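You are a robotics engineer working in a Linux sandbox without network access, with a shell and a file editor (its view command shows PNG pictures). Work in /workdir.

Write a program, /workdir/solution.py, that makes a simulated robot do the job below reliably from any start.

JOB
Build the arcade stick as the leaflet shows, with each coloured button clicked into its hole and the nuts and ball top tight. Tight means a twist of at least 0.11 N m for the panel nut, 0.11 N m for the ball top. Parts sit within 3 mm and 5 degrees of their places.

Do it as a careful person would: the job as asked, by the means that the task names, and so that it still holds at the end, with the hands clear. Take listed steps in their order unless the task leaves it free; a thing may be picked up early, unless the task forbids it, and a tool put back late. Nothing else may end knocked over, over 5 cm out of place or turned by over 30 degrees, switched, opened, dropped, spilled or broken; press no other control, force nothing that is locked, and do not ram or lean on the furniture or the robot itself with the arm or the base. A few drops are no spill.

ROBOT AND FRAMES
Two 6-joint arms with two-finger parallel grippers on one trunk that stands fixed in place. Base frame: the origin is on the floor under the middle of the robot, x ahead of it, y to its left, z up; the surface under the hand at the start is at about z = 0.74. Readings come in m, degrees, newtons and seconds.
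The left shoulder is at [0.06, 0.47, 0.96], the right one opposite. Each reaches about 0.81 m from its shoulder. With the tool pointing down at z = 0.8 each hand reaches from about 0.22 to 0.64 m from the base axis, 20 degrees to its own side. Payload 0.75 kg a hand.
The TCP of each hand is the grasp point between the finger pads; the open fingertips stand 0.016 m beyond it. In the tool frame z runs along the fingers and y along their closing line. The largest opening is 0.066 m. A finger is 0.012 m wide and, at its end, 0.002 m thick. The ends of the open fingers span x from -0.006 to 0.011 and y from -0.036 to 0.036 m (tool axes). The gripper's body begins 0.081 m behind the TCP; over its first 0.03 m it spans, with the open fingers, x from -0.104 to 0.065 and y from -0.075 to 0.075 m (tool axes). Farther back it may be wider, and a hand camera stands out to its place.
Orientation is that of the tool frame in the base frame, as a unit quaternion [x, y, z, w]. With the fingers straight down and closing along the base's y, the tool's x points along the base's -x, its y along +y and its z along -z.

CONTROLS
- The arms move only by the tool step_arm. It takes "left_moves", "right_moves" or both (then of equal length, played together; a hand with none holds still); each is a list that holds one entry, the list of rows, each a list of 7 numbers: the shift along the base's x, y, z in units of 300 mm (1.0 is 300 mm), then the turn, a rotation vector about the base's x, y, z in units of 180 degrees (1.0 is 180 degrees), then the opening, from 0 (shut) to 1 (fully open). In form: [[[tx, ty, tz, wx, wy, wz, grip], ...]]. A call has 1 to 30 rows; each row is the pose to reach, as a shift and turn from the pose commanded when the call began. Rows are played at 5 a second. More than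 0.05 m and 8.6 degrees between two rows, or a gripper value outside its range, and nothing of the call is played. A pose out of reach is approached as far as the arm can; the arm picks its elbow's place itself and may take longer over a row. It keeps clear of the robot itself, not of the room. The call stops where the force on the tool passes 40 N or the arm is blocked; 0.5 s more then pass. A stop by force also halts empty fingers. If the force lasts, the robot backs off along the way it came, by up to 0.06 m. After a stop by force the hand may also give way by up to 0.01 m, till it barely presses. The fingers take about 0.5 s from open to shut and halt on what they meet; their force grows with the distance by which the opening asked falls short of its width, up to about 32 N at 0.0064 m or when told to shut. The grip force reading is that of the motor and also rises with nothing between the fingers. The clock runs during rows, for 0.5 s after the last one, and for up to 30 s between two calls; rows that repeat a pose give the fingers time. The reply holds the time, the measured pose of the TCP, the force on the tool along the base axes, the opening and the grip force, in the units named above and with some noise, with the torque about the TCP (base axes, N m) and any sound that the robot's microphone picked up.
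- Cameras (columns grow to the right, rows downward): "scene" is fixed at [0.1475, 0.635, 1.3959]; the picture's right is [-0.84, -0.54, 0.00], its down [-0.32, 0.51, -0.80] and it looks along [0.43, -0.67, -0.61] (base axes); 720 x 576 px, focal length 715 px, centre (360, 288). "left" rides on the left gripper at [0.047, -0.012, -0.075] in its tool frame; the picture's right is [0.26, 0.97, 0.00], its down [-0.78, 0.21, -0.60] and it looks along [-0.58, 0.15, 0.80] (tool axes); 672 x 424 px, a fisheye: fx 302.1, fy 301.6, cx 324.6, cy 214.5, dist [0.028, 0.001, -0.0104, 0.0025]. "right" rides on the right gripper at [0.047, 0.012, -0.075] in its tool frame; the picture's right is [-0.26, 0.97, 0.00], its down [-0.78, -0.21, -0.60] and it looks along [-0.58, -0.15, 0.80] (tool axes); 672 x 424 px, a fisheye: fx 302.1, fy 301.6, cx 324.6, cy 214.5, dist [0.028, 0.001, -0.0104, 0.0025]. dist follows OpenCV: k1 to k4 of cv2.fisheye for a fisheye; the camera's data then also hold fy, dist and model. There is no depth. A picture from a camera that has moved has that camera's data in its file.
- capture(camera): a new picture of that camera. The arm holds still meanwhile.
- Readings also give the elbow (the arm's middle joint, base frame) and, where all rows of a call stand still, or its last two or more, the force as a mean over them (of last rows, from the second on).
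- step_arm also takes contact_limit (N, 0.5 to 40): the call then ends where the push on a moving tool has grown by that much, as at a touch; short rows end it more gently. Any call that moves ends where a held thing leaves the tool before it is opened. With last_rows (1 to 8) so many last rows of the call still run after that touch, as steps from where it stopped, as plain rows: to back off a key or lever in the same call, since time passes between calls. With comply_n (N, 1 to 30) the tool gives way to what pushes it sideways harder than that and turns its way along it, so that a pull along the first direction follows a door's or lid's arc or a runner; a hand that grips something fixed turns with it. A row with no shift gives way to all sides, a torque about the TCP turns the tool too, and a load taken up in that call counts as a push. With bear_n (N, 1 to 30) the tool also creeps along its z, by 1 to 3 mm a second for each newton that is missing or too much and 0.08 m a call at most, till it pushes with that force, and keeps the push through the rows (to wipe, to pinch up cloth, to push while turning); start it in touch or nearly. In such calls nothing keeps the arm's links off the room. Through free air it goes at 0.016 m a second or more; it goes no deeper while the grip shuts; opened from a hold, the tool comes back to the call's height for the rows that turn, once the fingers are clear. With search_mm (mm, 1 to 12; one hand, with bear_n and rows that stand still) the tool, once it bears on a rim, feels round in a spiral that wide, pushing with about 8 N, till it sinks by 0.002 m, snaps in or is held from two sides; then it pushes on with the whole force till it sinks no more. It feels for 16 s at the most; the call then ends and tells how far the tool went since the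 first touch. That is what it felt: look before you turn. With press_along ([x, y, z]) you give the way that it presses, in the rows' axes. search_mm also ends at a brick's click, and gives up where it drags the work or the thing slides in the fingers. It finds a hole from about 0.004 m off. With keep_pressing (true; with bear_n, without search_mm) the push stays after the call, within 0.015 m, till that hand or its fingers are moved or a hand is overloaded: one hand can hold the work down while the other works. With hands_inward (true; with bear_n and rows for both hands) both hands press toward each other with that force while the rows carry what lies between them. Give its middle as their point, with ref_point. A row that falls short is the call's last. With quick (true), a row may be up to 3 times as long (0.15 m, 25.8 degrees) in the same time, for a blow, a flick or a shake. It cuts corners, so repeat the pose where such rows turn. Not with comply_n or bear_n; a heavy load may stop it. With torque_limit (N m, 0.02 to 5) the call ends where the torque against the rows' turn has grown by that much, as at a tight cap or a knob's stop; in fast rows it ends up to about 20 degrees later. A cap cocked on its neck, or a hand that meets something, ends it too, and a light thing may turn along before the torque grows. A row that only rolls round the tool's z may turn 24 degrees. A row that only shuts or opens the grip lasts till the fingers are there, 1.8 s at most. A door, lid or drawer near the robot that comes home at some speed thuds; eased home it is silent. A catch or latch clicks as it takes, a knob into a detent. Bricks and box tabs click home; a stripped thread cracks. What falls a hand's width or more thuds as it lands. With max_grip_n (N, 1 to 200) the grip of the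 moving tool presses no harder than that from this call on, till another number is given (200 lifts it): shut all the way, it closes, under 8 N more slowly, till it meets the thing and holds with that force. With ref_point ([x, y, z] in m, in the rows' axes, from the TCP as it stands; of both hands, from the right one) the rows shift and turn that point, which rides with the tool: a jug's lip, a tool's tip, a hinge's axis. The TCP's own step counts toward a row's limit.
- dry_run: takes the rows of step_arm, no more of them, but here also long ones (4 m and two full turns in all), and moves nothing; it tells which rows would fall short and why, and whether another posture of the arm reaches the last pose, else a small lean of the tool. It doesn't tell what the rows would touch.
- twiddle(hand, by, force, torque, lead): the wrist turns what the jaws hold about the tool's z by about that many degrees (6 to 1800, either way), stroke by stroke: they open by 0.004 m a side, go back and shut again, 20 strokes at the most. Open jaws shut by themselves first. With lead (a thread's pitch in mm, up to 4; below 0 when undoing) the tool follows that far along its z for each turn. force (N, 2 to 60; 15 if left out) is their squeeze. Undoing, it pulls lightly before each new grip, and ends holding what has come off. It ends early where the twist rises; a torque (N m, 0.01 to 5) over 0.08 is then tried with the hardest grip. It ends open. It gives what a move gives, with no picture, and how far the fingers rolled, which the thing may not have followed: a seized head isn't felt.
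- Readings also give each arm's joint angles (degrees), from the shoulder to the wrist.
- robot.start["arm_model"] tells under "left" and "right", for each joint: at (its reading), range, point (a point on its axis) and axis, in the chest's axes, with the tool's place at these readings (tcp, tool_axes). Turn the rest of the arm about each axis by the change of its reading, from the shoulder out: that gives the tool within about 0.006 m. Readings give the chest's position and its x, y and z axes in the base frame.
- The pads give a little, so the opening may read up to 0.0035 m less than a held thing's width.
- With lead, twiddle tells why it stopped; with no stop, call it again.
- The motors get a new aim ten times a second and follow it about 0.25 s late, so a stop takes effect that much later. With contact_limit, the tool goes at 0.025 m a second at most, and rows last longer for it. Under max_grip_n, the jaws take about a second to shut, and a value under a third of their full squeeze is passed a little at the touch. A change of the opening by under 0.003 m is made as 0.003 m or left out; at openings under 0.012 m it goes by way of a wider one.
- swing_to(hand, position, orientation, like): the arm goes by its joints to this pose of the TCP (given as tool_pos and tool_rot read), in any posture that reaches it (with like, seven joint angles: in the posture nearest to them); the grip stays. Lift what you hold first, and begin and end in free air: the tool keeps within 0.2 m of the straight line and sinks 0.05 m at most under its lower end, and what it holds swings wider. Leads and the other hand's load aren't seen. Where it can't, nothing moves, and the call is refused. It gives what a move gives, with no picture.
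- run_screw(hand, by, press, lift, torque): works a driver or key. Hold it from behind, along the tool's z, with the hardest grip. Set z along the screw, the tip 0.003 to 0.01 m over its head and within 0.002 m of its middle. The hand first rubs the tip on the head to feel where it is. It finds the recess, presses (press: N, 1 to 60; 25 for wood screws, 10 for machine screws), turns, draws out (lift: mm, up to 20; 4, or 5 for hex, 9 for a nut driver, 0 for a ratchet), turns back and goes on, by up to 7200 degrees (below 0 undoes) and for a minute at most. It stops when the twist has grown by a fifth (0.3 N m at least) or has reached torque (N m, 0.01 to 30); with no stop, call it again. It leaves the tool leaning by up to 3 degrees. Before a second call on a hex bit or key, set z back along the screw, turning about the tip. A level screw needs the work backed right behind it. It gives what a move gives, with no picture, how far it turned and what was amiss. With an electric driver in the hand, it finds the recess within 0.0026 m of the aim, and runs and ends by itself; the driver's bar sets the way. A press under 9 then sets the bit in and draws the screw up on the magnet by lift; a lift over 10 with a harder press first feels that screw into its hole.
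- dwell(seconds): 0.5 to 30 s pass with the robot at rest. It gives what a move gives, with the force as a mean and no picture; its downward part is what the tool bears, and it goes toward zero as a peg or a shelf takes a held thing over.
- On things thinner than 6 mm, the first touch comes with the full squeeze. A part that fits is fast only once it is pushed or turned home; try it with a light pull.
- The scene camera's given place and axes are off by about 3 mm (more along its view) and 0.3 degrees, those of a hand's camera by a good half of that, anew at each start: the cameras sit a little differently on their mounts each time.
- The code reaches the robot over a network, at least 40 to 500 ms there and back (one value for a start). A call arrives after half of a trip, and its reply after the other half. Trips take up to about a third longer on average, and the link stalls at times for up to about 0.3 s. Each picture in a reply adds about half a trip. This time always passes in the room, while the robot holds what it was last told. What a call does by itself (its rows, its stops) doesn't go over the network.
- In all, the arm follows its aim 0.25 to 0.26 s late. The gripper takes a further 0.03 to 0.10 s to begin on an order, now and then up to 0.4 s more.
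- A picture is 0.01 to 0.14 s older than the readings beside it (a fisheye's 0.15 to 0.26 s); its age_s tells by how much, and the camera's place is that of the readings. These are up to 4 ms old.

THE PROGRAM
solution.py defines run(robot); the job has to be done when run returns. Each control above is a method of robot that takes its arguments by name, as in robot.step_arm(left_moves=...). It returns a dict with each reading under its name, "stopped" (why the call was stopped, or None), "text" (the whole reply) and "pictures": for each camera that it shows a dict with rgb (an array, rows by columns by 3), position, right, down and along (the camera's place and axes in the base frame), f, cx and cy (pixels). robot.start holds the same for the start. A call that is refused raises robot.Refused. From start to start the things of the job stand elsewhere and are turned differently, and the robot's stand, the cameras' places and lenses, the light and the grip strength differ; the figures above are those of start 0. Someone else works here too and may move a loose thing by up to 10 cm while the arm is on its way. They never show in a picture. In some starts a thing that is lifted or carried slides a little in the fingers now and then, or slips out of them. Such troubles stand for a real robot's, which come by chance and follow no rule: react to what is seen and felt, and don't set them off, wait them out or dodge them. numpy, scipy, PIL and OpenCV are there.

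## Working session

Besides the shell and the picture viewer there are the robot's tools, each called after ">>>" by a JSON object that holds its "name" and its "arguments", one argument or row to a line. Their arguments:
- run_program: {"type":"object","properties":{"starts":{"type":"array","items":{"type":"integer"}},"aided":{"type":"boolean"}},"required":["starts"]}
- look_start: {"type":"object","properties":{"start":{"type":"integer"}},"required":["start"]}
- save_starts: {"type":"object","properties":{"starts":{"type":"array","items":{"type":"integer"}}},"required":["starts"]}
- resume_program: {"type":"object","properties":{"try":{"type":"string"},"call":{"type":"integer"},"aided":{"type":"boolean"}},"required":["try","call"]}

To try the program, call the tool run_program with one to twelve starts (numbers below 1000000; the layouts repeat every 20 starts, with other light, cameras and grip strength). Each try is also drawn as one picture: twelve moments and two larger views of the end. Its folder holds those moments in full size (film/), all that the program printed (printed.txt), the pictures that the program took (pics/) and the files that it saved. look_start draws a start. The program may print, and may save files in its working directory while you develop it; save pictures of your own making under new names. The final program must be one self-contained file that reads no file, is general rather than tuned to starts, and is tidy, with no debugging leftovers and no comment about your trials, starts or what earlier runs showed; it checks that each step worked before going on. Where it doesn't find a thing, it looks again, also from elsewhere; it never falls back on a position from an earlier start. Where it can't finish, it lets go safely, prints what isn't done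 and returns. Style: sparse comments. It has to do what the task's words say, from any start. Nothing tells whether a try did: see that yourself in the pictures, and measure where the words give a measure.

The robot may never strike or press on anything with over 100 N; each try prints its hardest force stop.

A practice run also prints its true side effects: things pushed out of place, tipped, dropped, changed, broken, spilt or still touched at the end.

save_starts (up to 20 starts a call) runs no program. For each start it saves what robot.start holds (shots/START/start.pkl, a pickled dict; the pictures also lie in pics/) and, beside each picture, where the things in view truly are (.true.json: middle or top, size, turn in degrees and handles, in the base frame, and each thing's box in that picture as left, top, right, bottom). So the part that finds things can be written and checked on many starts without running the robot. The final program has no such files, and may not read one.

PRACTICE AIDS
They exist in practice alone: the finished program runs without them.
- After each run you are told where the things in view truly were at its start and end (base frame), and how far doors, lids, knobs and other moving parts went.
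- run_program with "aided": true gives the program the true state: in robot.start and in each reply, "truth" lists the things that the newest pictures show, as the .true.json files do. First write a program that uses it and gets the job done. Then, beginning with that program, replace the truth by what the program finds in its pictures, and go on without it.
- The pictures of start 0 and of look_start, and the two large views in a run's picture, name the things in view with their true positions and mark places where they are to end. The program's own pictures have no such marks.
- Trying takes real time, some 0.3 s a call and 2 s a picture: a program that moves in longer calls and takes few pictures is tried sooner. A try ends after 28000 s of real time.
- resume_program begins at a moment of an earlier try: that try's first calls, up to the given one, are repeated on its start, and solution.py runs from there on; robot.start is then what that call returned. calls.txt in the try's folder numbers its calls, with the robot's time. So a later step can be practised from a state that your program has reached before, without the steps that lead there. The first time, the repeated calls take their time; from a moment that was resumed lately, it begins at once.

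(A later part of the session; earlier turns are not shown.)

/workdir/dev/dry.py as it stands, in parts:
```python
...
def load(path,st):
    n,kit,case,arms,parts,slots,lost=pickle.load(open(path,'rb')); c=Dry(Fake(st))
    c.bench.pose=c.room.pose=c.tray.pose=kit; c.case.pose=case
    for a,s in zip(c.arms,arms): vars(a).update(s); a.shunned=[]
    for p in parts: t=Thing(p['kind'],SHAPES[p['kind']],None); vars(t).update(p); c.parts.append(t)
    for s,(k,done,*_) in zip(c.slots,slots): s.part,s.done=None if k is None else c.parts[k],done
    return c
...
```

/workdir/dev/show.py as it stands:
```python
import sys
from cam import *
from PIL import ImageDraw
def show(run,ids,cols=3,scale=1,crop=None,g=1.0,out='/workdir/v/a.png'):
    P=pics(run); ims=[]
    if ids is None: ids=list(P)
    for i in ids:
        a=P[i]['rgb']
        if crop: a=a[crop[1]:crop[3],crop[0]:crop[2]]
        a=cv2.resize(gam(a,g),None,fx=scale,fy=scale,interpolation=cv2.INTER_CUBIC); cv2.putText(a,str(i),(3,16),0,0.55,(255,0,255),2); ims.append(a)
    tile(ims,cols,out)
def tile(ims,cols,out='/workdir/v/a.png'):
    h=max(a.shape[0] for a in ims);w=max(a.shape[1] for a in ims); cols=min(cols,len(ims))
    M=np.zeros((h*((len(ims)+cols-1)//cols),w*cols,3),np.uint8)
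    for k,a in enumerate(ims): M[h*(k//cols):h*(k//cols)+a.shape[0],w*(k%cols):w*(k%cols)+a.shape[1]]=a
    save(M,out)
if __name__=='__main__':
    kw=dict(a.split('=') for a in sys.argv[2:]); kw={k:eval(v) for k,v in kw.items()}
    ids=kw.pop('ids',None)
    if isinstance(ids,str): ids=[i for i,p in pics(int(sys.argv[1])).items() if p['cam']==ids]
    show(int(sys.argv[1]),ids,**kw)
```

```bash
cd /workdir/dev; grep -E "blob|found|gone|SLOT" ../runs/037_start0/out.txt | sed -E 's/ +/ /g; s/\[ /[/g' | cut -c1-170 | grep -E "sle|SLOT|gone" | tail -32; python3 - <<'E'
import pickle
f=open(f'/workdir/runs/037_start0/log.pkl','rb')
try:
  while 1:
    tag,k,kw=pickle.load(f)
    if tag=='call' and 301<=k<=305: print(k,kw['reply']['right_tool_pos'],kw['reply']['right_wrist_force'],kw['reply']['right_gripper_width'])
except EOFError: pass
E
```

```text
110 blob [78. -230. 767.] white but:0.10/-35/t5 sle:0.49/16/t2
110 blob [-300. -29. 752.] white but:0.13/-37/t3 sle:0.14/-18/t2
120 blob [78. -230. 767.] white but:0.10/-35/t5 sle:0.49/16/t2
120 blob [-300. -32. 752.] black but:0.08/-59/t1 sle:0.13/-27/t2
120 blob [-162. 64. 762.] white but:0.33/2/t115 sle:0.26/1/t90
120 blob [-174. 124. 762.] white but:0.31/-3/t75 sle:0.35/4/t86
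120 blob [69. 106. 812.] white but:0.18/-16/t4 sle:0.27/-1/t86
120 blob [-132. -89. 762.] white but:0.49/28/t1 sle:0.23/-3/t97 bal:0.24/-8/t0
131 blob [78. -230. 767.] white sle:0.49/16/t2
131 blob [-300. -32. 752.] black sle:0.13/-27/t2
143 blob [75. -227. 767.] white sle:0.52/23/t1
143 blob [-300. -32. 752.] black sle:0.13/-27/t2
155 blob [-168. 109. 756.] white sle:0.39/6/t85
216 blob [-300. 82. 752.] black sle:0.18/-22/t1
216 blob [72. -233. 767.] black sle:0.53/22/t1
216 blob [-300. 115. 752.] black sle:0.17/-17/t1
216 blob [-300. -29. 752.] white sle:0.14/-18/t2
216 blob [-279. 124. 752.] white sle:0.15/-24/t1
216 blob [-168. 61. 762.] white sle:0.51/13/t92
216 blob [-84. 115. 762.] white sle:0.26/-6/t90
216 blob [-132. -89. 762.] white sle:0.17/-5/t75
226 blob [-153. 51. 756.] white sle:0.50/18/t84
226 found sleeve [-152.8 51.5 756.6] t84 s0.50
226 SLOT joystick [2. 70.] clock 563.8 real 451 cpu 111 mem 604
294 SLOT board [-48. -30.] clock 686.9 real 516 cpu 116 mem 604
301 [0.4642, 0.0437, 0.7829] [1.4, 1.8, 2.1] 0.021
302 [0.4642, 0.0434, 0.7765] [0.1, 1.4, 1.3] 0.021
303 [0.4641, 0.0433, 0.7724] [0.4, 1.5, 1.9] 0.021
304 [0.4642, 0.0433, 0.7716] [-3.8, -3.8, 5.3] 0.0109
305 [0.4644, 0.043, 0.7953] [3.2, 3.2, -1.4] 0.0109
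```

```bash
cd /workdir/dev; cat rl.py | head -60; cat t74.py; grep -E "found" ../runs/037_start0/out.txt | sed -E 's/ +/ /g; s/\[ /[/g' | cut -c1-70 | tr '\n' ';'
```

```text
from lib import *
import pickle,glob
from show import tile,gam,save
np.set_printoptions(precision=2,suppress=True,linewidth=220)
def rdir(run,st='*'): return sorted(glob.glob(f'/workdir/runs/{run:03d}_start{st}'))[0]
def log(run,st='*'):
    with open(rdir(run,st)+'/log.pkl','rb') as f:
        while True:
            try: yield pickle.load(f)
            except (EOFError,pickle.UnpicklingError): return
def mkview(d):
    v=View(dict(rgb=d['rgb'],f=d['focal'][0],fy=d['focal'][1],cx=d['centre'][0],cy=d['centre'][1],dist=d['dist'],model='fisheye' if d['dist'] is not None else None),d['pose'])
    v.free=np.unpackbits(d['free'])[:v.free.size].reshape(v.free.shape).astype(bool); v.tool=d['tool']; v.width=d['width']; return v
def entries(run,st='*',tag=None): return [(t,n,kw) for t,n,kw in log(run,st) if t!='call' and (tag is None or t==tag)]
def mmdeg(d): return np.r_[d[:3]*1e3,d[3:]/DEG]
def zoom(v,X,half,px=320,g=.6,things=(),others=(),up=EZ):
    X=np.array(X,float); d=unit(X-v.eye); ex=unit(np.cross(d,up)); ey=np.cross(d,ex); s=2*half/px; o=X-ex*half-ey*half
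    G=o+np.arange(px)[None,:,None]*ex*s+np.arange(px)[:,None,None]*ey*s
    a=gam(cv2.remap(v.rgb,v.project(G).astype(np.float32),None,cv2.INTER_CUBIC),g)
    if things:
        P=seen_edges(v,things,others)[0]; r=P-v.eye; Q=v.eye+r*(((X-v.eye)@d)/(r@d))[:,None]-o
        for u in np.c_[Q@ex,Q@ey]/s:
            if np.abs(u).max()<3000: cv2.circle(a,tuple(np.round(u*16).astype(int)),18,(255,0,255),-1,cv2.LINE_AA,4)
    return a
def overlay(v,things=(),others=(),scale=1,g=.7,mask=False):
    a=cv2.resize(gam(v.rgb,g),None,fx=scale,fy=scale,interpolation=cv2.INTER_CUBIC)
    if mask:
        m=cv2.resize(v.free.astype(np.uint8),a.shape[1::-1]); a[cv2.morphologyEx(m,cv2.MORPH_GRADIENT,np.ones((2,2),np.uint8))>0]=(0,255,0)
    if things:
        for u in v.project(seen_edges(v,things,others)[0]): cv2.circle(a,tuple(np.round(((u+.5)*scale-.5)*16).astype(int)),14,(255,0,255),-1,cv2.LINE_AA,4)
    return a
def label(a,s): cv2.putText(a,str(s),(3,14),0,0.5,(255,0,255),1); return a
class Fake:
    def __init__(s,st): s.start=pickle.load(open(f'/workdir/shots/{st%20}/start.pkl','rb'))
from rl import *
import sys
run,st=int(sys.argv[1]),sys.argv[2]; ids=eval(sys.argv[3]); half=float(sys.argv[4])*MM
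En=entries(run,st); ims=[]
for i,(t,n,kw) in enumerate(En):
    if t=='look' and n in ids:
        v=mkview(kw['view']); r=[k for tt,nn,k in En if tt=='refit' and nn==n]
        if not r: ims.append(label(cv2.resize(overlay(v),None,fx=.6,fy=.6),n)); continue
        v.pose=v.tool@inv(v.tool)@v.pose
        th=Thing(r[-1]['kind'],SHAPES[r[-1]['kind']],r[-1]['pose'])
        ims.append(label(zoom(v,th.middle,half,400,things=[th]),n))
tile(ims,3)
110 found board [-149.4 90.5 765.6] t0 s0.63;110 found panel [-34.9 237.9 765.4] t0 s0.68;110 found washer [-167.3 -165. 761.2] t0 s0.74;110 found blue button [73.7 -368.1 752.9] t0 s0.61;110 found red button [-111.6 -86.3 764.9] t0 s0.57;110 found red button [-40.9 -236.3 765. ] t0 s0.62;110 found white button [-147.6 -385.2 755.2] t0 s0.60;110 found nut [-100. -380.8 746. ] t5 s0.59;110 found nut [-156. -264.1 756.1] t0 s0.66;110 found nut [-94.3 -185.2 756.5] t0 s0.60;110 found yellow button [10.8 -182.4 766.1] t0 s0.68;110 found nut [-105.5 -286.2 757.4] t0 s0.64;110 found white button [-41.3 -182. 766.6] t0 s0.66;110 found blue button [64.2 -290.9 764. ] t0 s0.62;120 found joystick [-229.4 -12.9 789.9] t12 s0.56;131 found yellow button [-172.7 -311.6 764.9] t0 s0.63;143 found ball [4.1 -364.9 754.8] t0 s0.55;226 found sleeve [-152.8 51.5 756.6] t84 s0.50;
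```

```bash
cd /workdir/dev; ls; wc -l src/*.py; cat mk.sh; cat ed.py
```

```text
D15.pkl
D6.pkl
ba.py
ba2.pkl
ba2.py
cam.py
common.py
common_v2.py
dry.py
e1.py
e10.py
e11.py
e2.py
e3.py
e4.py
e5.py
e6.py
e7.py
e8.py
e9.py
ed.py
explib.py
f.sh
found_0.pkl
found_1.pkl
found_10.pkl
found_2.pkl
found_3.pkl
found_4.pkl
found_5.pkl
found_6.pkl
found_7.pkl
found_8.pkl
found_9.pkl
g.pkl
g2.pkl
g3_1.0.pkl
g3_2.0.pkl
g4.pkl
harness.py
jt.py
kin.py
lags.pkl
lib.py
mk.sh
mont.py
o1.txt
o2.txt
p1.py
p2.py
p3.py
pf2.py
pfit.py
plt.py
poses15.pkl
poses6.pkl
poses6b.pkl
r1.py
r2.py
r3.py
r3a.py
r4.py
r4a.py
r5.py
r6.py
r7.py
r8.py
rl.py
s1.py
s2.py
s3.py
show.py
src
src_v0
src_v1
src_v2
src_v3
src_v4
src_v5
src_v6
sv.py
t.py
t1.py
t10.py
t11.py
t12.py
t13.py
t14.py
t15.py
t16.py
t17.py
t18.py
t19.py
t2.py
t20.py
t21.py
t22.py
t23.py
t24.py
t25.py
t26.py
t27.py
t28.py
t29.py
t3.py
t30.py
t31.py
t32.py
t33.py
t34.py
t35.py
t36.py
t37.py
t38.py
t39.py
t4.py
t40.py
t41.py
t42.py
t43.py
t44.py
t45.py
t46.py
t47.py
t48.py
t49.py
t5.py
t50.py
t51.py
t52.py
t53.py
t54.py
t55.py
t56.py
t57.py
t58.py
t59.py
t6.py
t60.py
t61.py
t62.py
t63.py
t64.py
t65.py
t66.py
t67.py
t7.py
t70.py
t71.py
t72.py
t73.py
t74.py
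t75.py
t76.py
t77.py
t78.py
t79.py
t8.py
t80.py
t9.py
trk.py
truth.py
x1.py
x2.py
x3.py
zoom.py
  493 src/a_geom.py
  315 src/b_arm.py
  156 src/c_kit.py
  159 src/d_plan.py
  156 src/e_find.py
  225 src/f_cell.py
  457 src/g_job.py
   15 src/h_run.py
 1976 total
#!/bin/bash
cd /workdir/dev; cat src/[a-x]_*.py > lib.py; cat lib.py harness.py "$@" > /workdir/solution.py; echo "def note(*a): pass" >> lib.py
if [ -n "$CK" ]; then python3 -c "
import base64,zlib,sys,pickle
b=open('/workdir/runs/$CK','rb').read(); print('resume at call',pickle.loads(b)[0],file=sys.stderr); print('CK =',base64.b64encode(zlib.compress(b)))" >> /workdir/solution.py; fi
python3 -m py_compile /workdir/solution.py
def sub(p, *pairs):
    p='/workdir/dev/src/'+p; s=open(p).read()
    for a,b in zip(pairs[::2],pairs[1::2]):
        assert s.count(a)==1,(s.count(a),a)
        s=s.replace(a,b)
    open(p,'w').write(s)
def func(p,name,new):
    import re
    p='/workdir/dev/src/'+p; s=open(p).read()
    m=re.search(r'^( *)def '+name+r'\(.*?(?=^\1(?:def |@)|^\S|\Z)',s,re.S|re.M) if re.search(r'^ +def '+name+r'\(',s,re.M) else re.search(r'^()(?:def|class) '+name+r'[(:].*?\n(?=^\S|\Z)',s,re.S|re.M)
    tail=m.group(0)[len(m.group(0).rstrip('\n')):]
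    open(p,'w').write(s[:m.start()]+new.strip('\n')+tail+s[m.end():] if new else s[:m.start()]+s[m.end():])
```

```bash
cd /workdir/dev; cat src/a_geom.py src/b_arm.py
```

```text
"""Builds the arcade stick. Poses are in the base frame; the kit's own measures are from the floor under the case's middle."""
import collections
import contextlib
import copy
import functools
import itertools

import cv2
import numpy as np
from scipy import ndimage
from scipy.linalg import block_diag
from scipy.spatial.transform import Rotation

MM = 1e-3
DEG = np.pi / 180
EX, EY, EZ = np.eye(3)
norm = np.linalg.norm


class Trouble(Exception):
    """A step did not work out."""


def rot(v):
    return cv2.Rodrigues(np.asarray(v, float))[0]


def rotvec(R):
    return Rotation.from_matrix(R).as_rotvec()


def unit(v):
    return v / np.maximum(norm(v, axis=-1, keepdims=True), 1e-12)


def frame(p=(0, 0, 0), R=np.eye(3)):
    T = np.eye(4)
    T[:3, :3], T[:3, 3] = R, p
    return T


def inv(T):
    return frame(-T[:3, :3].T @ T[:3, 3], T[:3, :3].T)


def apply(T, P):
    return np.asarray(P) @ T[:3, :3].T + T[:3, 3]


def moved(T, d, pivot=None):
    """T shifted by d[:3] and turned by d[3:] about the pivot, its own origin if none is given."""
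    pivot = T[:3, 3] if pivot is None else pivot
    R = rot(d[3:])
    return frame(pivot + d[:3] + R @ (T[:3, 3] - pivot), R @ T[:3, :3])


def shifted(T, v):
    return frame(T[:3, 3] + v, T[:3, :3])


def gap(A, B):
    return np.r_[A[:3, 3] - B[:3, 3], rotvec(A[:3, :3] @ B[:3, :3].T)]


def angle(a, b):
    return np.arccos(np.clip(unit(a) @ unit(b), -1, 1))


def wrap(a, period=2 * np.pi):
    return (a + period / 2) % period - period / 2


def heading(v):
    return np.arctan2(v[1], v[0])


def level(a):
    return np.array([np.cos(a), np.sin(a), 0.0])


def spread(shift, turn):
    """Covariance of a pose from its deviations in mm and degrees."""
    return np.diag(np.r_[np.broadcast_to(shift, 3) * MM, np.broadcast_to(turn, 3) * DEG] ** 2 + 1e-12)


class View:
    """A picture with its lens and its camera's pose."""

    GAIN = 30000

    def __init__(self, picture, pose):
        self.rgb, self.pose = picture['rgb'], pose
        self.focal = np.array([picture['f'], picture.get('fy', picture['f'])])
        self.centre = np.array([picture['cx'], picture['cy']])
        self.dist = picture['dist'] if picture.get('model') == 'fisheye' else None
        smooth = cv2.GaussianBlur(self.rgb.astype(np.float32) / 255, (0, 0), 0.8) ** 0.8
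        self.slopes = [cv2.Sobel(smooth, cv2.CV_32F, k, 1 - k, scale=self.GAIN / 8).astype(np.int16) for k in (1, 0)]
        self.free = np.zeros(self.rgb.shape[:2], bool)
        self.free[3:-3, 3:-3] = True
        if self.dist is not None:
            v, u = np.indices(self.free.shape)
            self.free &= np.hypot(u - self.centre[0], v - self.centre[1]) < 325
        self.maps = {}

    @property
    def eye(self):
        return self.pose[:3, 3]

    def bend(self, t):
        (k1, k2, k3, k4), s = self.dist, t * t
        return 1 + s * (k1 + s * (k2 + s * (k3 + s * k4)))

    def project(self, P):
        q = (np.asarray(P) - self.eye) @ self.pose[:3, :3]
        if self.dist is None:
            return q[..., :2] / np.maximum(q[..., 2:], 1e-3) * self.focal + self.centre
        r = np.sqrt(q[..., 0] ** 2 + q[..., 1] ** 2 + 1e-18)
        t = np.arctan2(r, q[..., 2])
        return q[..., :2] * (t * self.bend(np.minimum(t, 1.4)) / r)[..., None] * self.focal + self.centre

    def ray(self, uv):
        m = (np.asarray(uv, float) - self.centre) / self.focal
        if self.dist is None:
            return unit(np.concatenate([m, np.ones_like(m[..., :1])], -1)) @ self.pose[:3, :3].T
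        t = bent = norm(m, axis=-1, keepdims=True)
        for _ in range(5):
            t = bent / self.bend(t)
        return np.concatenate([unit(m) * np.sin(t), np.cos(t)], -1) @ self.pose[:3, :3].T

    def hit(self, uv, z):
        d = self.ray(uv)
        return self.eye + d * ((z - self.eye[2]) / d[..., 2:])

    def shows(self, uv):
        h, w = self.free.shape
        i = np.round(uv).astype(int)
        return self.free[np.clip(i[..., 1], 0, h - 1), np.clip(i[..., 0], 0, w - 1)]

    @staticmethod
    def sample(image, uv):
        grid = uv.reshape(-1, uv.shape[-2], 2).astype(np.float32)
        return cv2.remap(image, grid, None, cv2.INTER_LINEAR).reshape(uv.shape[:-1] + image.shape[2:])

    def normals(self, P, T):
        uv = self.project(P)
        t = unit(self.project(P + T * 1e-4) - uv)
        return uv, np.stack([t[..., 1], -t[..., 0]], -1)

    def flow(self, P, pivot):
        """How the points move in the picture as their body shifts and turns about the pivot."""
        steps = [np.broadcast_to(e, P.shape) for e in np.eye(3)] + [np.cross(e, P - pivot) for e in np.eye(3)]
        return np.moveaxis(self.project(P + 1e-5 * np.array(steps)) - self.project(P), 0, -1) / 1e-5

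    def edge_field(self):
        """For each pixel: how clear an edge it is on, and twice the angle of that edge's normal."""
        gx, gy = (g.astype(np.float32) / self.GAIN for g in self.slopes)
        xx, yy, xy = (np.einsum('ijk,ijk->ij', a, b) for a, b in ((gx, gx), (gy, gy), (gx, gy)))
        return np.clip((np.sqrt(xx + yy) - 0.008) / 0.045, 0, 1) * self.free, np.arctan2(2 * xy, xx - yy)

    def edge_maps(self, blur):
        """For eight directions, how much edge there is around each pixel; at half the size for a wide blur."""
        if blur not in self.maps:
            size, way = self.edge_field()
            maps = [size * np.square(np.square(np.maximum(np.cos(way - np.float32(k * np.pi / 4)), 0))) for k in range(8)]
            if blur >= 2:
                maps = [cv2.resize(m, None, fx=0.5, fy=0.5, interpolation=cv2.INTER_AREA) for m in maps]
            maps = np.array([cv2.GaussianBlur(m, (0, 0), blur / 2 if blur >= 2 else blur) for m in maps])
            self.maps[blur] = (maps - 0.7 * maps.mean(0)).astype(np.float16)
        return self.maps[blur]

    def edge_score(self, uv, n, blur):
        """How well edges with these normals show at these pixels."""
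        maps = self.edge_maps(blur)
        i = (uv + 0.5).astype(np.int32) >> int(blur >= 2)
        way = np.round(np.arctan2(n[..., 1], n[..., 0]) / (np.pi / 8)).astype(int) % 8
        return maps[way, np.clip(i[..., 1], 0, maps.shape[1] - 1), np.clip(i[..., 0], 0, maps.shape[2] - 1)].astype(np.float32)

    def peaks(self, uv, n, reach):
        """Along each normal, at every half pixel: the exact place of an edge there, and its strength."""
        o = np.arange(-reach - 0.5, reach + 0.51, 0.5)
        line = uv[:, None] + o[:, None] * n[:, None]
        gx, gy = (self.sample(g, line) / self.GAIN for g in self.slopes)
        nx, ny = n[:, 0, None, None], n[:, 1, None, None]
        across, along = norm(gx * nx + gy * ny, axis=2), norm(gx * ny - gy * nx, axis=2)
        a, b, c = across[:, :-2], across[:, 1:-1], across[:, 2:]
        peak = (b >= a) & (b > c) & (b > 1.5 * along[:, 1:-1]) & (b > 0.01)
        return o[1:-1] + peak * 0.25 * (a - c) / np.minimum(a - 2 * b + c, -1e-9), peak * b

    def find_edges(self, uv, n, reach):
        """Distance to the likeliest edge along each normal, and its weight."""
        off, size = self.peaks(uv, n, reach)
        best = np.arange(len(uv)), (np.sqrt(np.minimum(size, 0.12)) * np.exp(-0.5 * (off / (0.6 * reach)) ** 2)).argmax(1)
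        return off[best], np.minimum(size[best] / 0.04, 1)


class Shape:
    """Edges, round sides and solid blocks of a body. Sizes are given in mm."""

    step = 1.2

    def __init__(self):
        self.P, self.T, self.W = np.zeros((0, 3)), np.zeros((0, 3)), np.zeros(0)
        self.boxes, self.drums, self.sides, self.balls = [], [], [], []

    def add(self, P, T, weight):
        self.P, self.T = np.vstack([self.P, P * MM]), np.vstack([self.T, np.broadcast_to(T, P.shape)])
        self.W = np.r_[self.W, np.full(len(P), weight)]

    def line(self, a, b, weight=1.0):
        a, b = np.array(a, float), np.array(b, float)
        n = max(2, int(norm(b - a) / self.step))
        self.add(a + (b - a) * ((np.arange(n) + 0.5) / n)[:, None], unit(b - a), weight)

    def loop(self, corners, z, weight=1.0):
        for a, b in zip(corners, corners[1:] + corners[:1]):
            self.line((*a, z), (*b, z), weight)

    def circle(self, centre, r, weight=1.0, start=0.0, span=2 * np.pi):
        n = max(int(1.6 * span), int(r * span / self.step))
        a = start + span * (np.arange(n) + 0.5) / n
        self.add(np.array(centre) + r * np.c_[np.cos(a), np.sin(a), 0 * a], np.c_[-np.sin(a), np.cos(a), 0 * a], weight)

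    def outline(self, x, y, z, r=0.0, weight=1.0):
        for k in range(2):
            self.line((x[k], y[0] + r, z), (x[k], y[1] - r, z), weight)
            self.line((x[0] + r, y[k], z), (x[1] - r, y[k], z), weight)
        if r > 2:
            for k, c in enumerate([(x[1] - r, y[1] - r), (x[0] + r, y[1] - r), (x[0] + r, y[0] + r), (x[1] - r, y[0] + r)]):
                self.circle((*c, z), r, weight, k * np.pi / 2, np.pi / 2)

    def solid(self, x, y, z):
        self.boxes.append(np.sort(np.array([x, y, z], float)).T * MM)

    def box(self, x, y, z, weight=1.0):
        self.solid(x, y, z)
        for h in z:
            self.outline(x, y, h, 0, weight)
        for c in itertools.product(x, y):
            self.line((*c, z[0]), (*c, z[1]), weight)

    def drum(self, r, z, at=(0, 0), rims=(1.0, 1.0), weight=1.0):
        self.drums.append(np.array([*at, r, *z]) * MM)
        if weight:
            self.sides.append((self.drums[-1], weight))
        for h, w in zip(z, rims):
            if w:
                self.circle((*at, h), r, w)

    def bounds(self):
        corners = self.boxes + [[(x - r, y - r, z0), (x + r, y + r, z1)] for x, y, r, z0, z1 in self.drums]
        corners = np.vstack(corners + [[centre - r, centre + r] for centre, r in self.balls])
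        return corners.min(0), corners.max(0)

    def edges(self, eye):
        """Points, tangents and weights of the edges, with the outlines of round parts as the eye sees them."""
        P, T, W = [self.P], [self.T], [self.W]
        for (x, y, r, z0, z1), weight in self.sides:
            d = eye[:2] - (x, y)
            if norm(d) > 1.2 * r:
                n = max(1, int((z1 - z0) / MM / self.step))
                for a in heading(d) + np.array([-1, 1]) * np.arccos(r / norm(d)):
                    P.append(r * level(a) + np.c_[np.full(n, x), np.full(n, y), z0 + (z1 - z0) * (np.arange(n) + 0.5) / n])
                    T.append(np.tile(EZ, (n, 1)))
                    W.append(np.full(n, weight))
        for centre, r in self.balls:
            d = eye - centre
            e1 = unit(np.cross(d, (0.3, 0.5, 0.1)))
            e2, a, k = np.cross(unit(d), e1), np.arange(90)[:, None] * np.pi / 45, r * r / (d @ d)
            P.append(centre + k * d + r * np.sqrt(1 - k) * (np.cos(a) * e1 + np.sin(a) * e2))
            T.append(np.cos(a) * e2 - np.sin(a) * e1)
            W.append(np.ones(90))
        return np.vstack(P), np.vstack(T), np.concatenate(W)

    def hides(self, P, eye, grow=-0.3 * MM):
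        """Which points lie behind the solids."""
        d = (eye - P)[:, None] + 1e-12
        hidden = np.zeros(len(P), bool)
        if self.boxes:
            B = np.array(self.boxes)
            a, b = (B[:, 0] - grow - P[:, None]) / d, (B[:, 1] + grow - P[:, None]) / d
            hidden |= (np.maximum(np.minimum(a, b).max(2), 0) < np.minimum(np.maximum(a, b).min(2), 1)).any(1)
        if self.drums:
            x, y, r, z0, z1 = np.array(self.drums).T
            px, py, dd = P[:, :1] - x, P[:, 1:2] - y, (d[..., :2] ** 2).sum(2)
            mid = -(px * d[..., 0] + py * d[..., 1]) / dd
            half = np.sqrt(np.maximum(mid ** 2 - (px ** 2 + py ** 2 - (r + grow) ** 2) / dd, 0))
            a, b = (z0 - grow - P[:, 2:]) / d[..., 2], (z1 + grow - P[:, 2:]) / d[..., 2]
            first = np.maximum(np.maximum(np.minimum(a, b), mid - half), 0)
            hidden |= (first < np.minimum(np.minimum(np.maximum(a, b), mid + half), 1)).any(1)
        for centre, r in self.balls:
            t = np.clip(((centre - P) * d[:, 0]).sum(1) / (d[:, 0] ** 2).sum(1), 0, 1)
            hidden |= norm(P + t[:, None] * d[:, 0] - centre, axis=1) < r + grow
        return hidden

    def skin(self):
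        """Some points on the outside."""
        P = np.vstack([self.edges(eye)[0] for eye in np.eye(3)])
        return P[::max(1, len(P) // 250)]

    def distance(self, P):
        """Distance of each point from the solids, below zero inside."""
        best = np.full(len(P), 1.0)
        parts = []
        if self.boxes:
            B = np.array(self.boxes)
            parts.append(np.maximum(B[:, 0] - P[:, None], P[:, None] - B[:, 1]))
        if self.drums:
            x, y, r, z0, z1 = np.array(self.drums).T
            parts.append(np.stack([np.hypot(P[:, :1] - x, P[:, 1:2] - y) - r, np.maximum(z0 - P[:, 2:], P[:, 2:] - z1)], -1))
        for out in parts:
            best = np.minimum(best, (norm(np.maximum(out, 0), axis=2) + np.minimum(out.max(2), 0)).min(1))
        for centre, r in self.balls:
            best = np.minimum(best, norm(P - centre, axis=1) - r)
        return best


class Thing:
    def __init__(self, kind, shape, pose, colour=None):
        self.kind, self.shape, self.pose, self.colour = kind, shape, pose, colour
        self.fitted = self.checked = False

    @property
    def at(self):
        return self.pose[:3, 3]

    @property
    def axis(self):
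        return self.pose[:3, 2]

    @property
    def name(self):
        return f'{self.colour} button' if self.kind == 'button' else self.kind

    @property
    def tilt(self):
        return angle(self.axis, EZ)

    @property
    def middle(self):
        return apply(self.pose, sum(self.shape.bounds) / 2)

    @property
    def size(self):
        return (self.shape.bounds[1] - self.shape.bounds[0]).max()

    def distance(self, P):
        return self.shape.distance(apply(inv(self.pose), P))

    def hides(self, P, eye, grow):
        back = inv(self.pose)
        return self.shape.hides(apply(back, P), apply(back, eye), grow)

    def put(self, pose):
        other = copy.copy(self)
        other.pose = pose
        return other


def seen_edges(view, things, others=()):
    """The edges of the things that neither they, the others nor the fingers hide."""
    parts = []
    for thing in things:
        P, T, W = thing.shape.edges(apply(inv(thing.pose), view.eye))
        parts.append((apply(thing.pose, P), T @ thing.pose[:3, :3].T, W))
    P, T, W = (np.concatenate(x) for x in zip(*parts))
    uv = view.project(P)
    length = np.cumsum(np.minimum(norm(view.project(P + T * Shape.step * MM) - uv, axis=1) / 4, 1))
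    keep = np.nonzero(view.shows(uv) & (np.diff(np.floor(length), prepend=0) > 0))[0]
    for group, grow in ((things, -0.3 * MM), (others, 0.7 * MM)):
        for thing in group:
            keep = keep[~thing.hides(P[keep], view.eye, grow)]
    return P[keep], T[keep], W[keep]


class Fit:
< truncated lines 378-528 >
...t trails its aim by the sag, and by the band against its way.
    SAG = np.array([0, -1.3, -0.35, 0, -0.15, 0]) * DEG
    BAND = np.array([0.17, 0.92, 0.36, 0.1, 0.12, 0.13]) * DEG
    TRIM = np.repeat([7 * MM, 1.5 * DEG], 3)
    EXTRA = np.array([0.05, 0.6, 0.15, 0.2, 0.2, 0.2]) * DEG

    def __init__(self, robot, name):
        self.robot, self.name = robot, name
        self.side = 1 if name == 'right' else -1
        self.signs = np.array([self.side, 1, 1, self.side, 1, self.side])
        model = robot.start['arm_model'][name]
        shoulder, elbow, wrist = (np.array(model['point'][k]) for k in (1, 3, 5))
        self.shoulder = shoulder + np.round(robot.start['chest position'], 3)
        self.links = norm(elbow - shoulder), norm(wrist - elbow), norm(model['tcp'] - wrist)
        out = level(self.side * model['at'][0] * DEG)
        self.crook = np.arctan2((elbow - shoulder) @ out, (elbow - shoulder)[2]) - model['at'][1] * DEG
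        mirror = np.diag([1.0, self.side, 1, 1])
        self.mount = mirror @ MOUNT @ np.diag([self.side, 1.0, 1, 1])
        self.offsets, self.seen, self.creep, self.shunned = np.zeros(6), [], 0.0, []
        self.solve()
        self.sag, self.band = self.SAG.copy(), self.BAND.copy()
        self.opening, self.held, self.grip, self.grasp, self.heard = OPEN, None, None, None, ''
        self.trim, self.trims, self.trimmed_at = np.zeros(6), 0, np.zeros(6)
        self.read(robot.start)
        self.aim, self.adrift = self.forward(self.q)[0], False

    def forward(self, q):
        """Tool pose and Jacobian."""
        yaw = rot(EZ * q[0])
        fore = yaw @ rot(EY * (q[1] + q[2]))
        elbow = self.shoulder + self.links[0] * yaw @ (np.sin(q[1] + self.crook), 0, np.cos(q[1] + self.crook))
        wrist = elbow + self.links[1] * fore[:, 2]
        hand = fore @ rot(EZ * q[3]) @ rot(EY * q[4])
        tcp = wrist + self.links[2] * hand[:, 2]
        axes = np.array([EZ, yaw[:, 1], yaw[:, 1], fore[:, 2], hand[:, 1], hand[:, 2]])
        places = np.array([self.shoulder, self.shoulder, elbow, wrist, wrist, wrist])
        return frame(tcp, hand @ rot(EZ * q[5])), np.vstack([np.cross(axes, tcp - places).T, axes.T])

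    def inverse(self, T):
        a, b, c = self.links
        w = T[:3, 3] - c * T[:3, 2] - self.shoulder
        d = min(norm(w), a + b - 1e-5)
        upper = angle(w, EZ) - np.arccos(np.clip((a * a + d * d - b * b) / (2 * a * d), -1, 1))
        fore = upper + np.pi - np.arccos(np.clip((a * a + b * b - d * d) / (2 * a * b), -1, 1))
        R = (rot(EZ * heading(w)) @ rot(EY * fore)).T @ T[:3, :3]
        return np.array([heading(w), upper - self.crook, fore - upper + self.crook, np.arctan2(R[1, 2], R[0, 2]),
                         np.arccos(np.clip(R[2, 2], -1, 1)), np.arctan2(R[2, 1], -R[2, 0])])

    def room(self, T):
        """How far the joints stay from their limits."""
        q = self.inverse(T) - self.offsets
        return np.minimum(q - LIMITS[:, 0], LIMITS[:, 1] - q).min()

    def reaches(self, T):
        if self.room(T) < -3 * DEG:
            raise Trouble(f'the {self.name} hand does not reach that far')

    def basis(self, q):
        """The modelled pose, and how each of the arm's unknown errors would move it."""
        T, J = self.forward(q + self.offsets)
        tips = [np.r_[np.cross(e, T[:3, 3] - self.shoulder), e] for e in (EX, EY)]
        return T, np.c_[J, np.eye(6)[:, :3], np.transpose(tips), np.kron(np.eye(2), T[:3, :3])]

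    def nearness(self, q):
        return np.array([np.exp(-0.5 * (norm(q - s[0]) / 0.3) ** 2) for s in self.seen])

    def solve(self):
        """Gaussian regression of the tool poses seen in pictures on the joint readings."""
        n = len(self.seen)
        self.theta, self.alpha, self.creeps = np.zeros(len(self.PRIOR)), np.zeros((n, 6)), np.array([s[3] for s in self.seen])
        for _ in range(2 if n else 0):
            poses, F = zip(*[self.basis(q) for q, *_ in self.seen])
            self.F = np.vstack(F)
            mean = np.r_[-self.offsets, self.theta[6:] * 0]
            y = np.concatenate([gap(s[1], T) for s, T in zip(self.seen, poses)]) - self.F @ mean
            K = (self.F * self.PRIOR ** 2) @ self.F.T + np.kron([self.nearness(s[0]) for s in self.seen], self.LOCAL)
            K += np.kron(np.minimum.outer(self.creeps, self.creeps), self.CREEP)
            for i, s in enumerate(self.seen):
                K[6 * i:6 * i + 6, 6 * i:6 * i + 6] += s[2] + spread(0.15, 0.03) * min(n - i, 6)
            self.gain = np.linalg.inv(K)
            self.alpha = (self.gain @ y).reshape(n, 6)
            self.theta = mean + self.PRIOR ** 2 * (self.F.T @ self.alpha.ravel())
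            self.offsets = self.offsets + self.theta[:6]
            self.theta[:6] = 0

    def learn(self, pose, cov):
        self.seen = [s for s in self.seen if norm(s[0] - self.q) > 0.03 or np.trace(s[2]) < 0.3 * np.trace(cov)]
        self.seen.append((self.q.copy(), pose, cov, self.creep))
        if len(self.seen) > 60:
            self.seen.pop(int(np.argmax([self.nearness(s[0]).sum() for s in self.seen[:-12]])))
        self.solve()
        odd = [a @ np.linalg.solve(self.gain[6 * i:6 * i + 6, 6 * i:6 * i + 6], a) for i, a in enumerate(self.alpha)]
        if len(odd) > 4 and max(odd[:-1]) > max(30, odd[-1]):
            note('odd', np.argmax(odd[:-1]), max(odd[:-1]))
            self.seen.pop(int(np.argmax(odd[:-1])))
            self.solve()

    def error(self, q):
        T, F = self.basis(q)
        return T, F @ self.theta + self.LOCAL @ (self.nearness(q) @ self.alpha) + self.CREEP @ (self.creeps @ self.alpha)

    def doubt(self):
        F = self.basis(self.q)[1]
        cov = (F * self.PRIOR ** 2) @ F.T + self.LOCAL + self.creep * self.CREEP
        if self.seen:
            k = (F * self.PRIOR ** 2) @ self.F.T + np.kron(self.nearness(self.q), self.LOCAL) + np.kron(self.creeps, self.CREEP)
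            cov = cov - k @ self.gain @ k.T
        return cov + spread(0.4, 0.1)

    @property
    def pose(self):
        return moved(*self.error(self.q))

    @property
    def at(self):
        return self.pose[:3, 3]

    def joints(self, T):
        """The readings at which the tool truly stands at T."""
        q = self.inverse(T) - self.offsets
        for _ in range(2):
            q = self.inverse(moved(T, -self.error(q)[1])) - self.offsets
        return q

    def read(self, reply):
        self.reply = reply
        name = self.name
        q = np.delete(reply[name + '_joint angles'], 2) * self.signs * DEG
        told = frame(reply[name + '_tool_pos'], Rotation.from_quat(reply[name + '_tool_rot']).as_matrix())
        T, J = self.forward(q)
        weight = np.linalg.inv(spread(0.05, 0.05))
        self.q = q + np.linalg.solve(J.T @ weight @ J + np.eye(6) / (0.035 * DEG) ** 2, J.T @ weight @ gap(told, T))
        self.width = reply[name + '_gripper_width']
        self.force = np.array(reply.get(name + '_mean force', reply[name + '_wrist_force']))
        self.torque = np.array(reply[name + '_ft_torque'])
        if self.held:
            self.held.pose = self.pose @ self.grasp

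    def send(self, aims, width=None, **options):
        """Plays the commanded poses, adding rows where a step is too long."""
        rows, last = [], self.aim
        self.opening = self.opening if width is None else width
        for T in aims:
            d = gap(T, last)
            n = int(max(norm(d[:3]) / 0.047, norm(d[3:]) / (8.3 * DEG))) + 1
            rows += [moved(last, d * k / n) for k in range(1, n + 1)]
            last = T
        while rows:
            part, rows = rows[:30], rows[30:]
            moves = [[*(gap(T, self.aim) / np.repeat([0.3, np.pi], 3)).tolist(), float(np.clip(self.opening / OPEN, 0, 1))] for T in part]
            try:
                reply = self.robot.step_arm(**{self.name + '_moves': [moves]}, **options)
            except self.robot.Refused as refusal:
                raise Trouble(f'the {self.name} hand may not go there: {refusal}') from None
            self.aim = part[-1]
            self.read(reply)
            self.heard += reply.get('heard') or ''
            if reply['stopped'] or 'out of reach' in reply['text']:
                self.shunned.append(self.inverse(aims[-1]))
                self.aim, self.adrift = self.forward(self.q)[0] if reply['stopped'] else self.drive(self.q, 0), True
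                raise Trouble(f"the {self.name} hand did not get through: {reply['stopped'] or 'out of reach'}")

    def drive(self, q, way):
        """The command that brings the joints to q when they come the given ways."""
        return self.forward(q + (self.sag + self.band * way) * self.burden(q))[0]

    def burden(self, q):
        """The shoulder's sag and band grow with the lever of the arm's weight."""
        lever = 0.53 * np.sin(q[1] + self.crook) + 0.32 * np.sin(q[1] + q[2]) + 0.15 * np.sin(q[1] + q[2] + q[4] * np.cos(q[3]))
        return np.array([1, (0.1 + lever) / 0.9, 1, 1, 1, 1])

    def follow(self, path, width=None, rest=True, free=True, wait=False, **options):
        """Leads the joints along a path at the edge of their friction bands; at rest they are left in the middle."""
        aims, way = [self.aim] * 2 * wait, np.zeros(6)
        for q, last in zip(path, [self.q] + list(path)):
            way = np.clip(way + (q - last) / (0.02 * DEG), -1, 1)
            aims.append(self.drive(q, way))
        far = np.abs(path[-1] - self.q) > 1.5 * DEG
        self.send(aims + aims[-1:] * 2 + [self.drive(path[-1], 0)] * rest, width, **options)
        if free:
            miss = far * np.clip(path[-1] - self.q, -0.5 * DEG, 0.5 * DEG)
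            self.sag += 0.15 * miss
            self.band = np.maximum(self.band + 0.1 * miss * way, 0.5 * self.BAND)

    def settle(self, T, within=0.4 * MM, points=((0, 0, 0),), tries=5):
        """Comes down to T again and again along one short way, trimmed by the misses, till the points on the tool are there."""
        self.reaches(T)
        q = self.joints(T)
        lead = 5 * MM * EZ + 1.5 * MM * level(q[0] + np.pi / 2)
        way = np.sign(q - self.joints(shifted(T, lead)))
        if norm(q - self.trimmed_at) > 0.08:
            self.trim, self.trims = np.zeros(6), 0
        self.trimmed_at = q
        for k in range(tries):
            aim = moved(self.drive(q, way), self.trim)
            back = self.forward(self.inverse(shifted(aim, lead)) - way * (2 * self.band * self.burden(q) + self.EXTRA))[0]
            self.send([back, back] + [shifted(aim, lead * s) for s in (1, 0.6, 0.25, 0, 0)])
            miss, off = gap(T, self.pose), apply(T, points) - apply(self.pose, points)
            note('settle', k, mmdeg(miss), off.mean(0) * 1e3)
            if norm(miss[:3]) > 12 * MM:
                break
            self.trims += 1
            self.trim = np.clip(self.trim + miss * max(0.3, 1 / self.trims), -self.TRIM, self.TRIM)
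            if norm(off[:, :2], axis=1).max() < within and abs(miss[2]) < 1.5 * MM and norm(miss[3:]) < 1 * DEG:
                return True
        return False

    def nudged(self, d, pivot=None):
        """The command that moves the tool by d from where the last one took it, its joints going on the ways they came."""
        return self.forward(self.inverse(self.aim) + self.joints(moved(self.pose, d, pivot)) - self.joints(self.pose))[0]

    def sink(self, z, give=3 * MM, step=4 * MM):
        """Lowers a settled tool to the height z, or till it lags by `give`; tells how far above z it stays."""
        lag = 0
        while self.at[2] - z > 0.5 * MM and lag < give:
            before = self.at[2]
            drop = np.clip(before - z, MM, step)
            self.send([self.nudged(np.r_[-drop * s * EZ, 0, 0, 0]) for s in (0.5, 1, 1)])
            lag = 0.85 * lag + drop - (before - self.at[2])
            note('sink', self.at * 1e3, 'lag %.1f' % (lag * 1e3), self.force)
        return self.at[2] - z

    def line(self, T, speed, start=None):
        start = self.pose if start is None else start
        d = gap(T, start)
        n = int(max(norm(d[:3]) / speed / 0.2, norm(d[3:]) / (6 * DEG))) + 1
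        ease = [k / n for k in range(1, n)] + ([1 - 0.3 / n] if n > 1 else []) + [1]
        return [self.joints(moved(start, d * s)) for s in ease]

    def move(self, T, speed=0.1, **options):
        self.follow(self.line(T, speed), **options)

    def arc(self, T, start):
        """A path by the joints; for free air."""
        start = self.joints(start)
        d = self.joints(T) - start
        n = int(max(np.abs(d * (2.5, 2.5, 1.5, 1, 1, 1)).max() / (7 * DEG), 1)) + 1
        return [start + d * (0.5 * s + 0.25 - 0.25 * np.cos(np.pi * s)) for s in np.arange(1, n + 1) / n]

    def within_reach(self, T):
        """T, drawn toward the shoulder as far as the elbow needs."""
        wrist = T[:3, 3] - self.links[2] * T[:3, 2] - self.shoulder
        return shifted(T, -unit(wrist * (1, 1, 0)) * max(0, norm(wrist) - 0.588) * 1.05)

    def jaws(self, width, force=None, rows=2):
        self.send([self.aim] * rows, width, **({'max_grip_n': force} if force else {}))

    def take_over(self, T):
        """An absolute move, after which the commanded pose is known exactly."""
        like = np.insert(self.inverse(T) * self.signs / DEG, 2, 0).tolist()
        self.adrift = False
        with contextlib.suppress(self.robot.Refused):
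            self.read(self.robot.swing_to(hand=self.name, position=T[:3, 3].tolist(),
                                          orientation=Rotation.from_matrix(T[:3, :3]).as_quat().tolist(), like=like))
            self.aim = T

    def picture(self):
        return self.robot.capture(camera=self.name)['pictures'][self.name]

    def view(self):
        view = View(self.picture(), self.pose @ self.mount)
        view.tool, view.width = self.pose, self.width
        mask = np.zeros(view.free.shape, np.uint8)
        for side in (1, -1):
            corners = apply(view.tool, finger_corners(self.width, side))
            for V in np.concatenate([corners[:-1], corners[1:]], 1):
                between = V[:, None, None] + (V[:, None] - V[:, None, None]) * np.linspace(0, 1, 4)[:, None]
                cv2.fillConvexPoly(mask, cv2.convexHull(np.round(view.project(between.reshape(-1, 3))).astype(np.int32)), 1)
        view.free &= cv2.dilate(mask, np.ones((7, 7), np.uint8)) == 0
        return view

    def find_mount(self, shots):
        """Fits the camera's place on the hand to the fingertips in (picture, opening) shots."""
        views = [View(picture, self.mount) for picture, _ in shots]
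        sets = [finger_shape(width).edges(EZ) for _, width in shots]
        pivot, cov = self.mount[:3, 3], spread(2.0, 0.15)
        starts, step = guesses(views, sets, pivot, cov, 4)
        fit = max((Fit(views, sets, pivot, cov, d, (6, 4, 3, 2, 2)) for d in starts), key=lambda f: f.merit)
        if fit.share > 0.4:
            self.mount = inv(moved(np.eye(4), fit.d, pivot)) @ self.mount
        return fit
```

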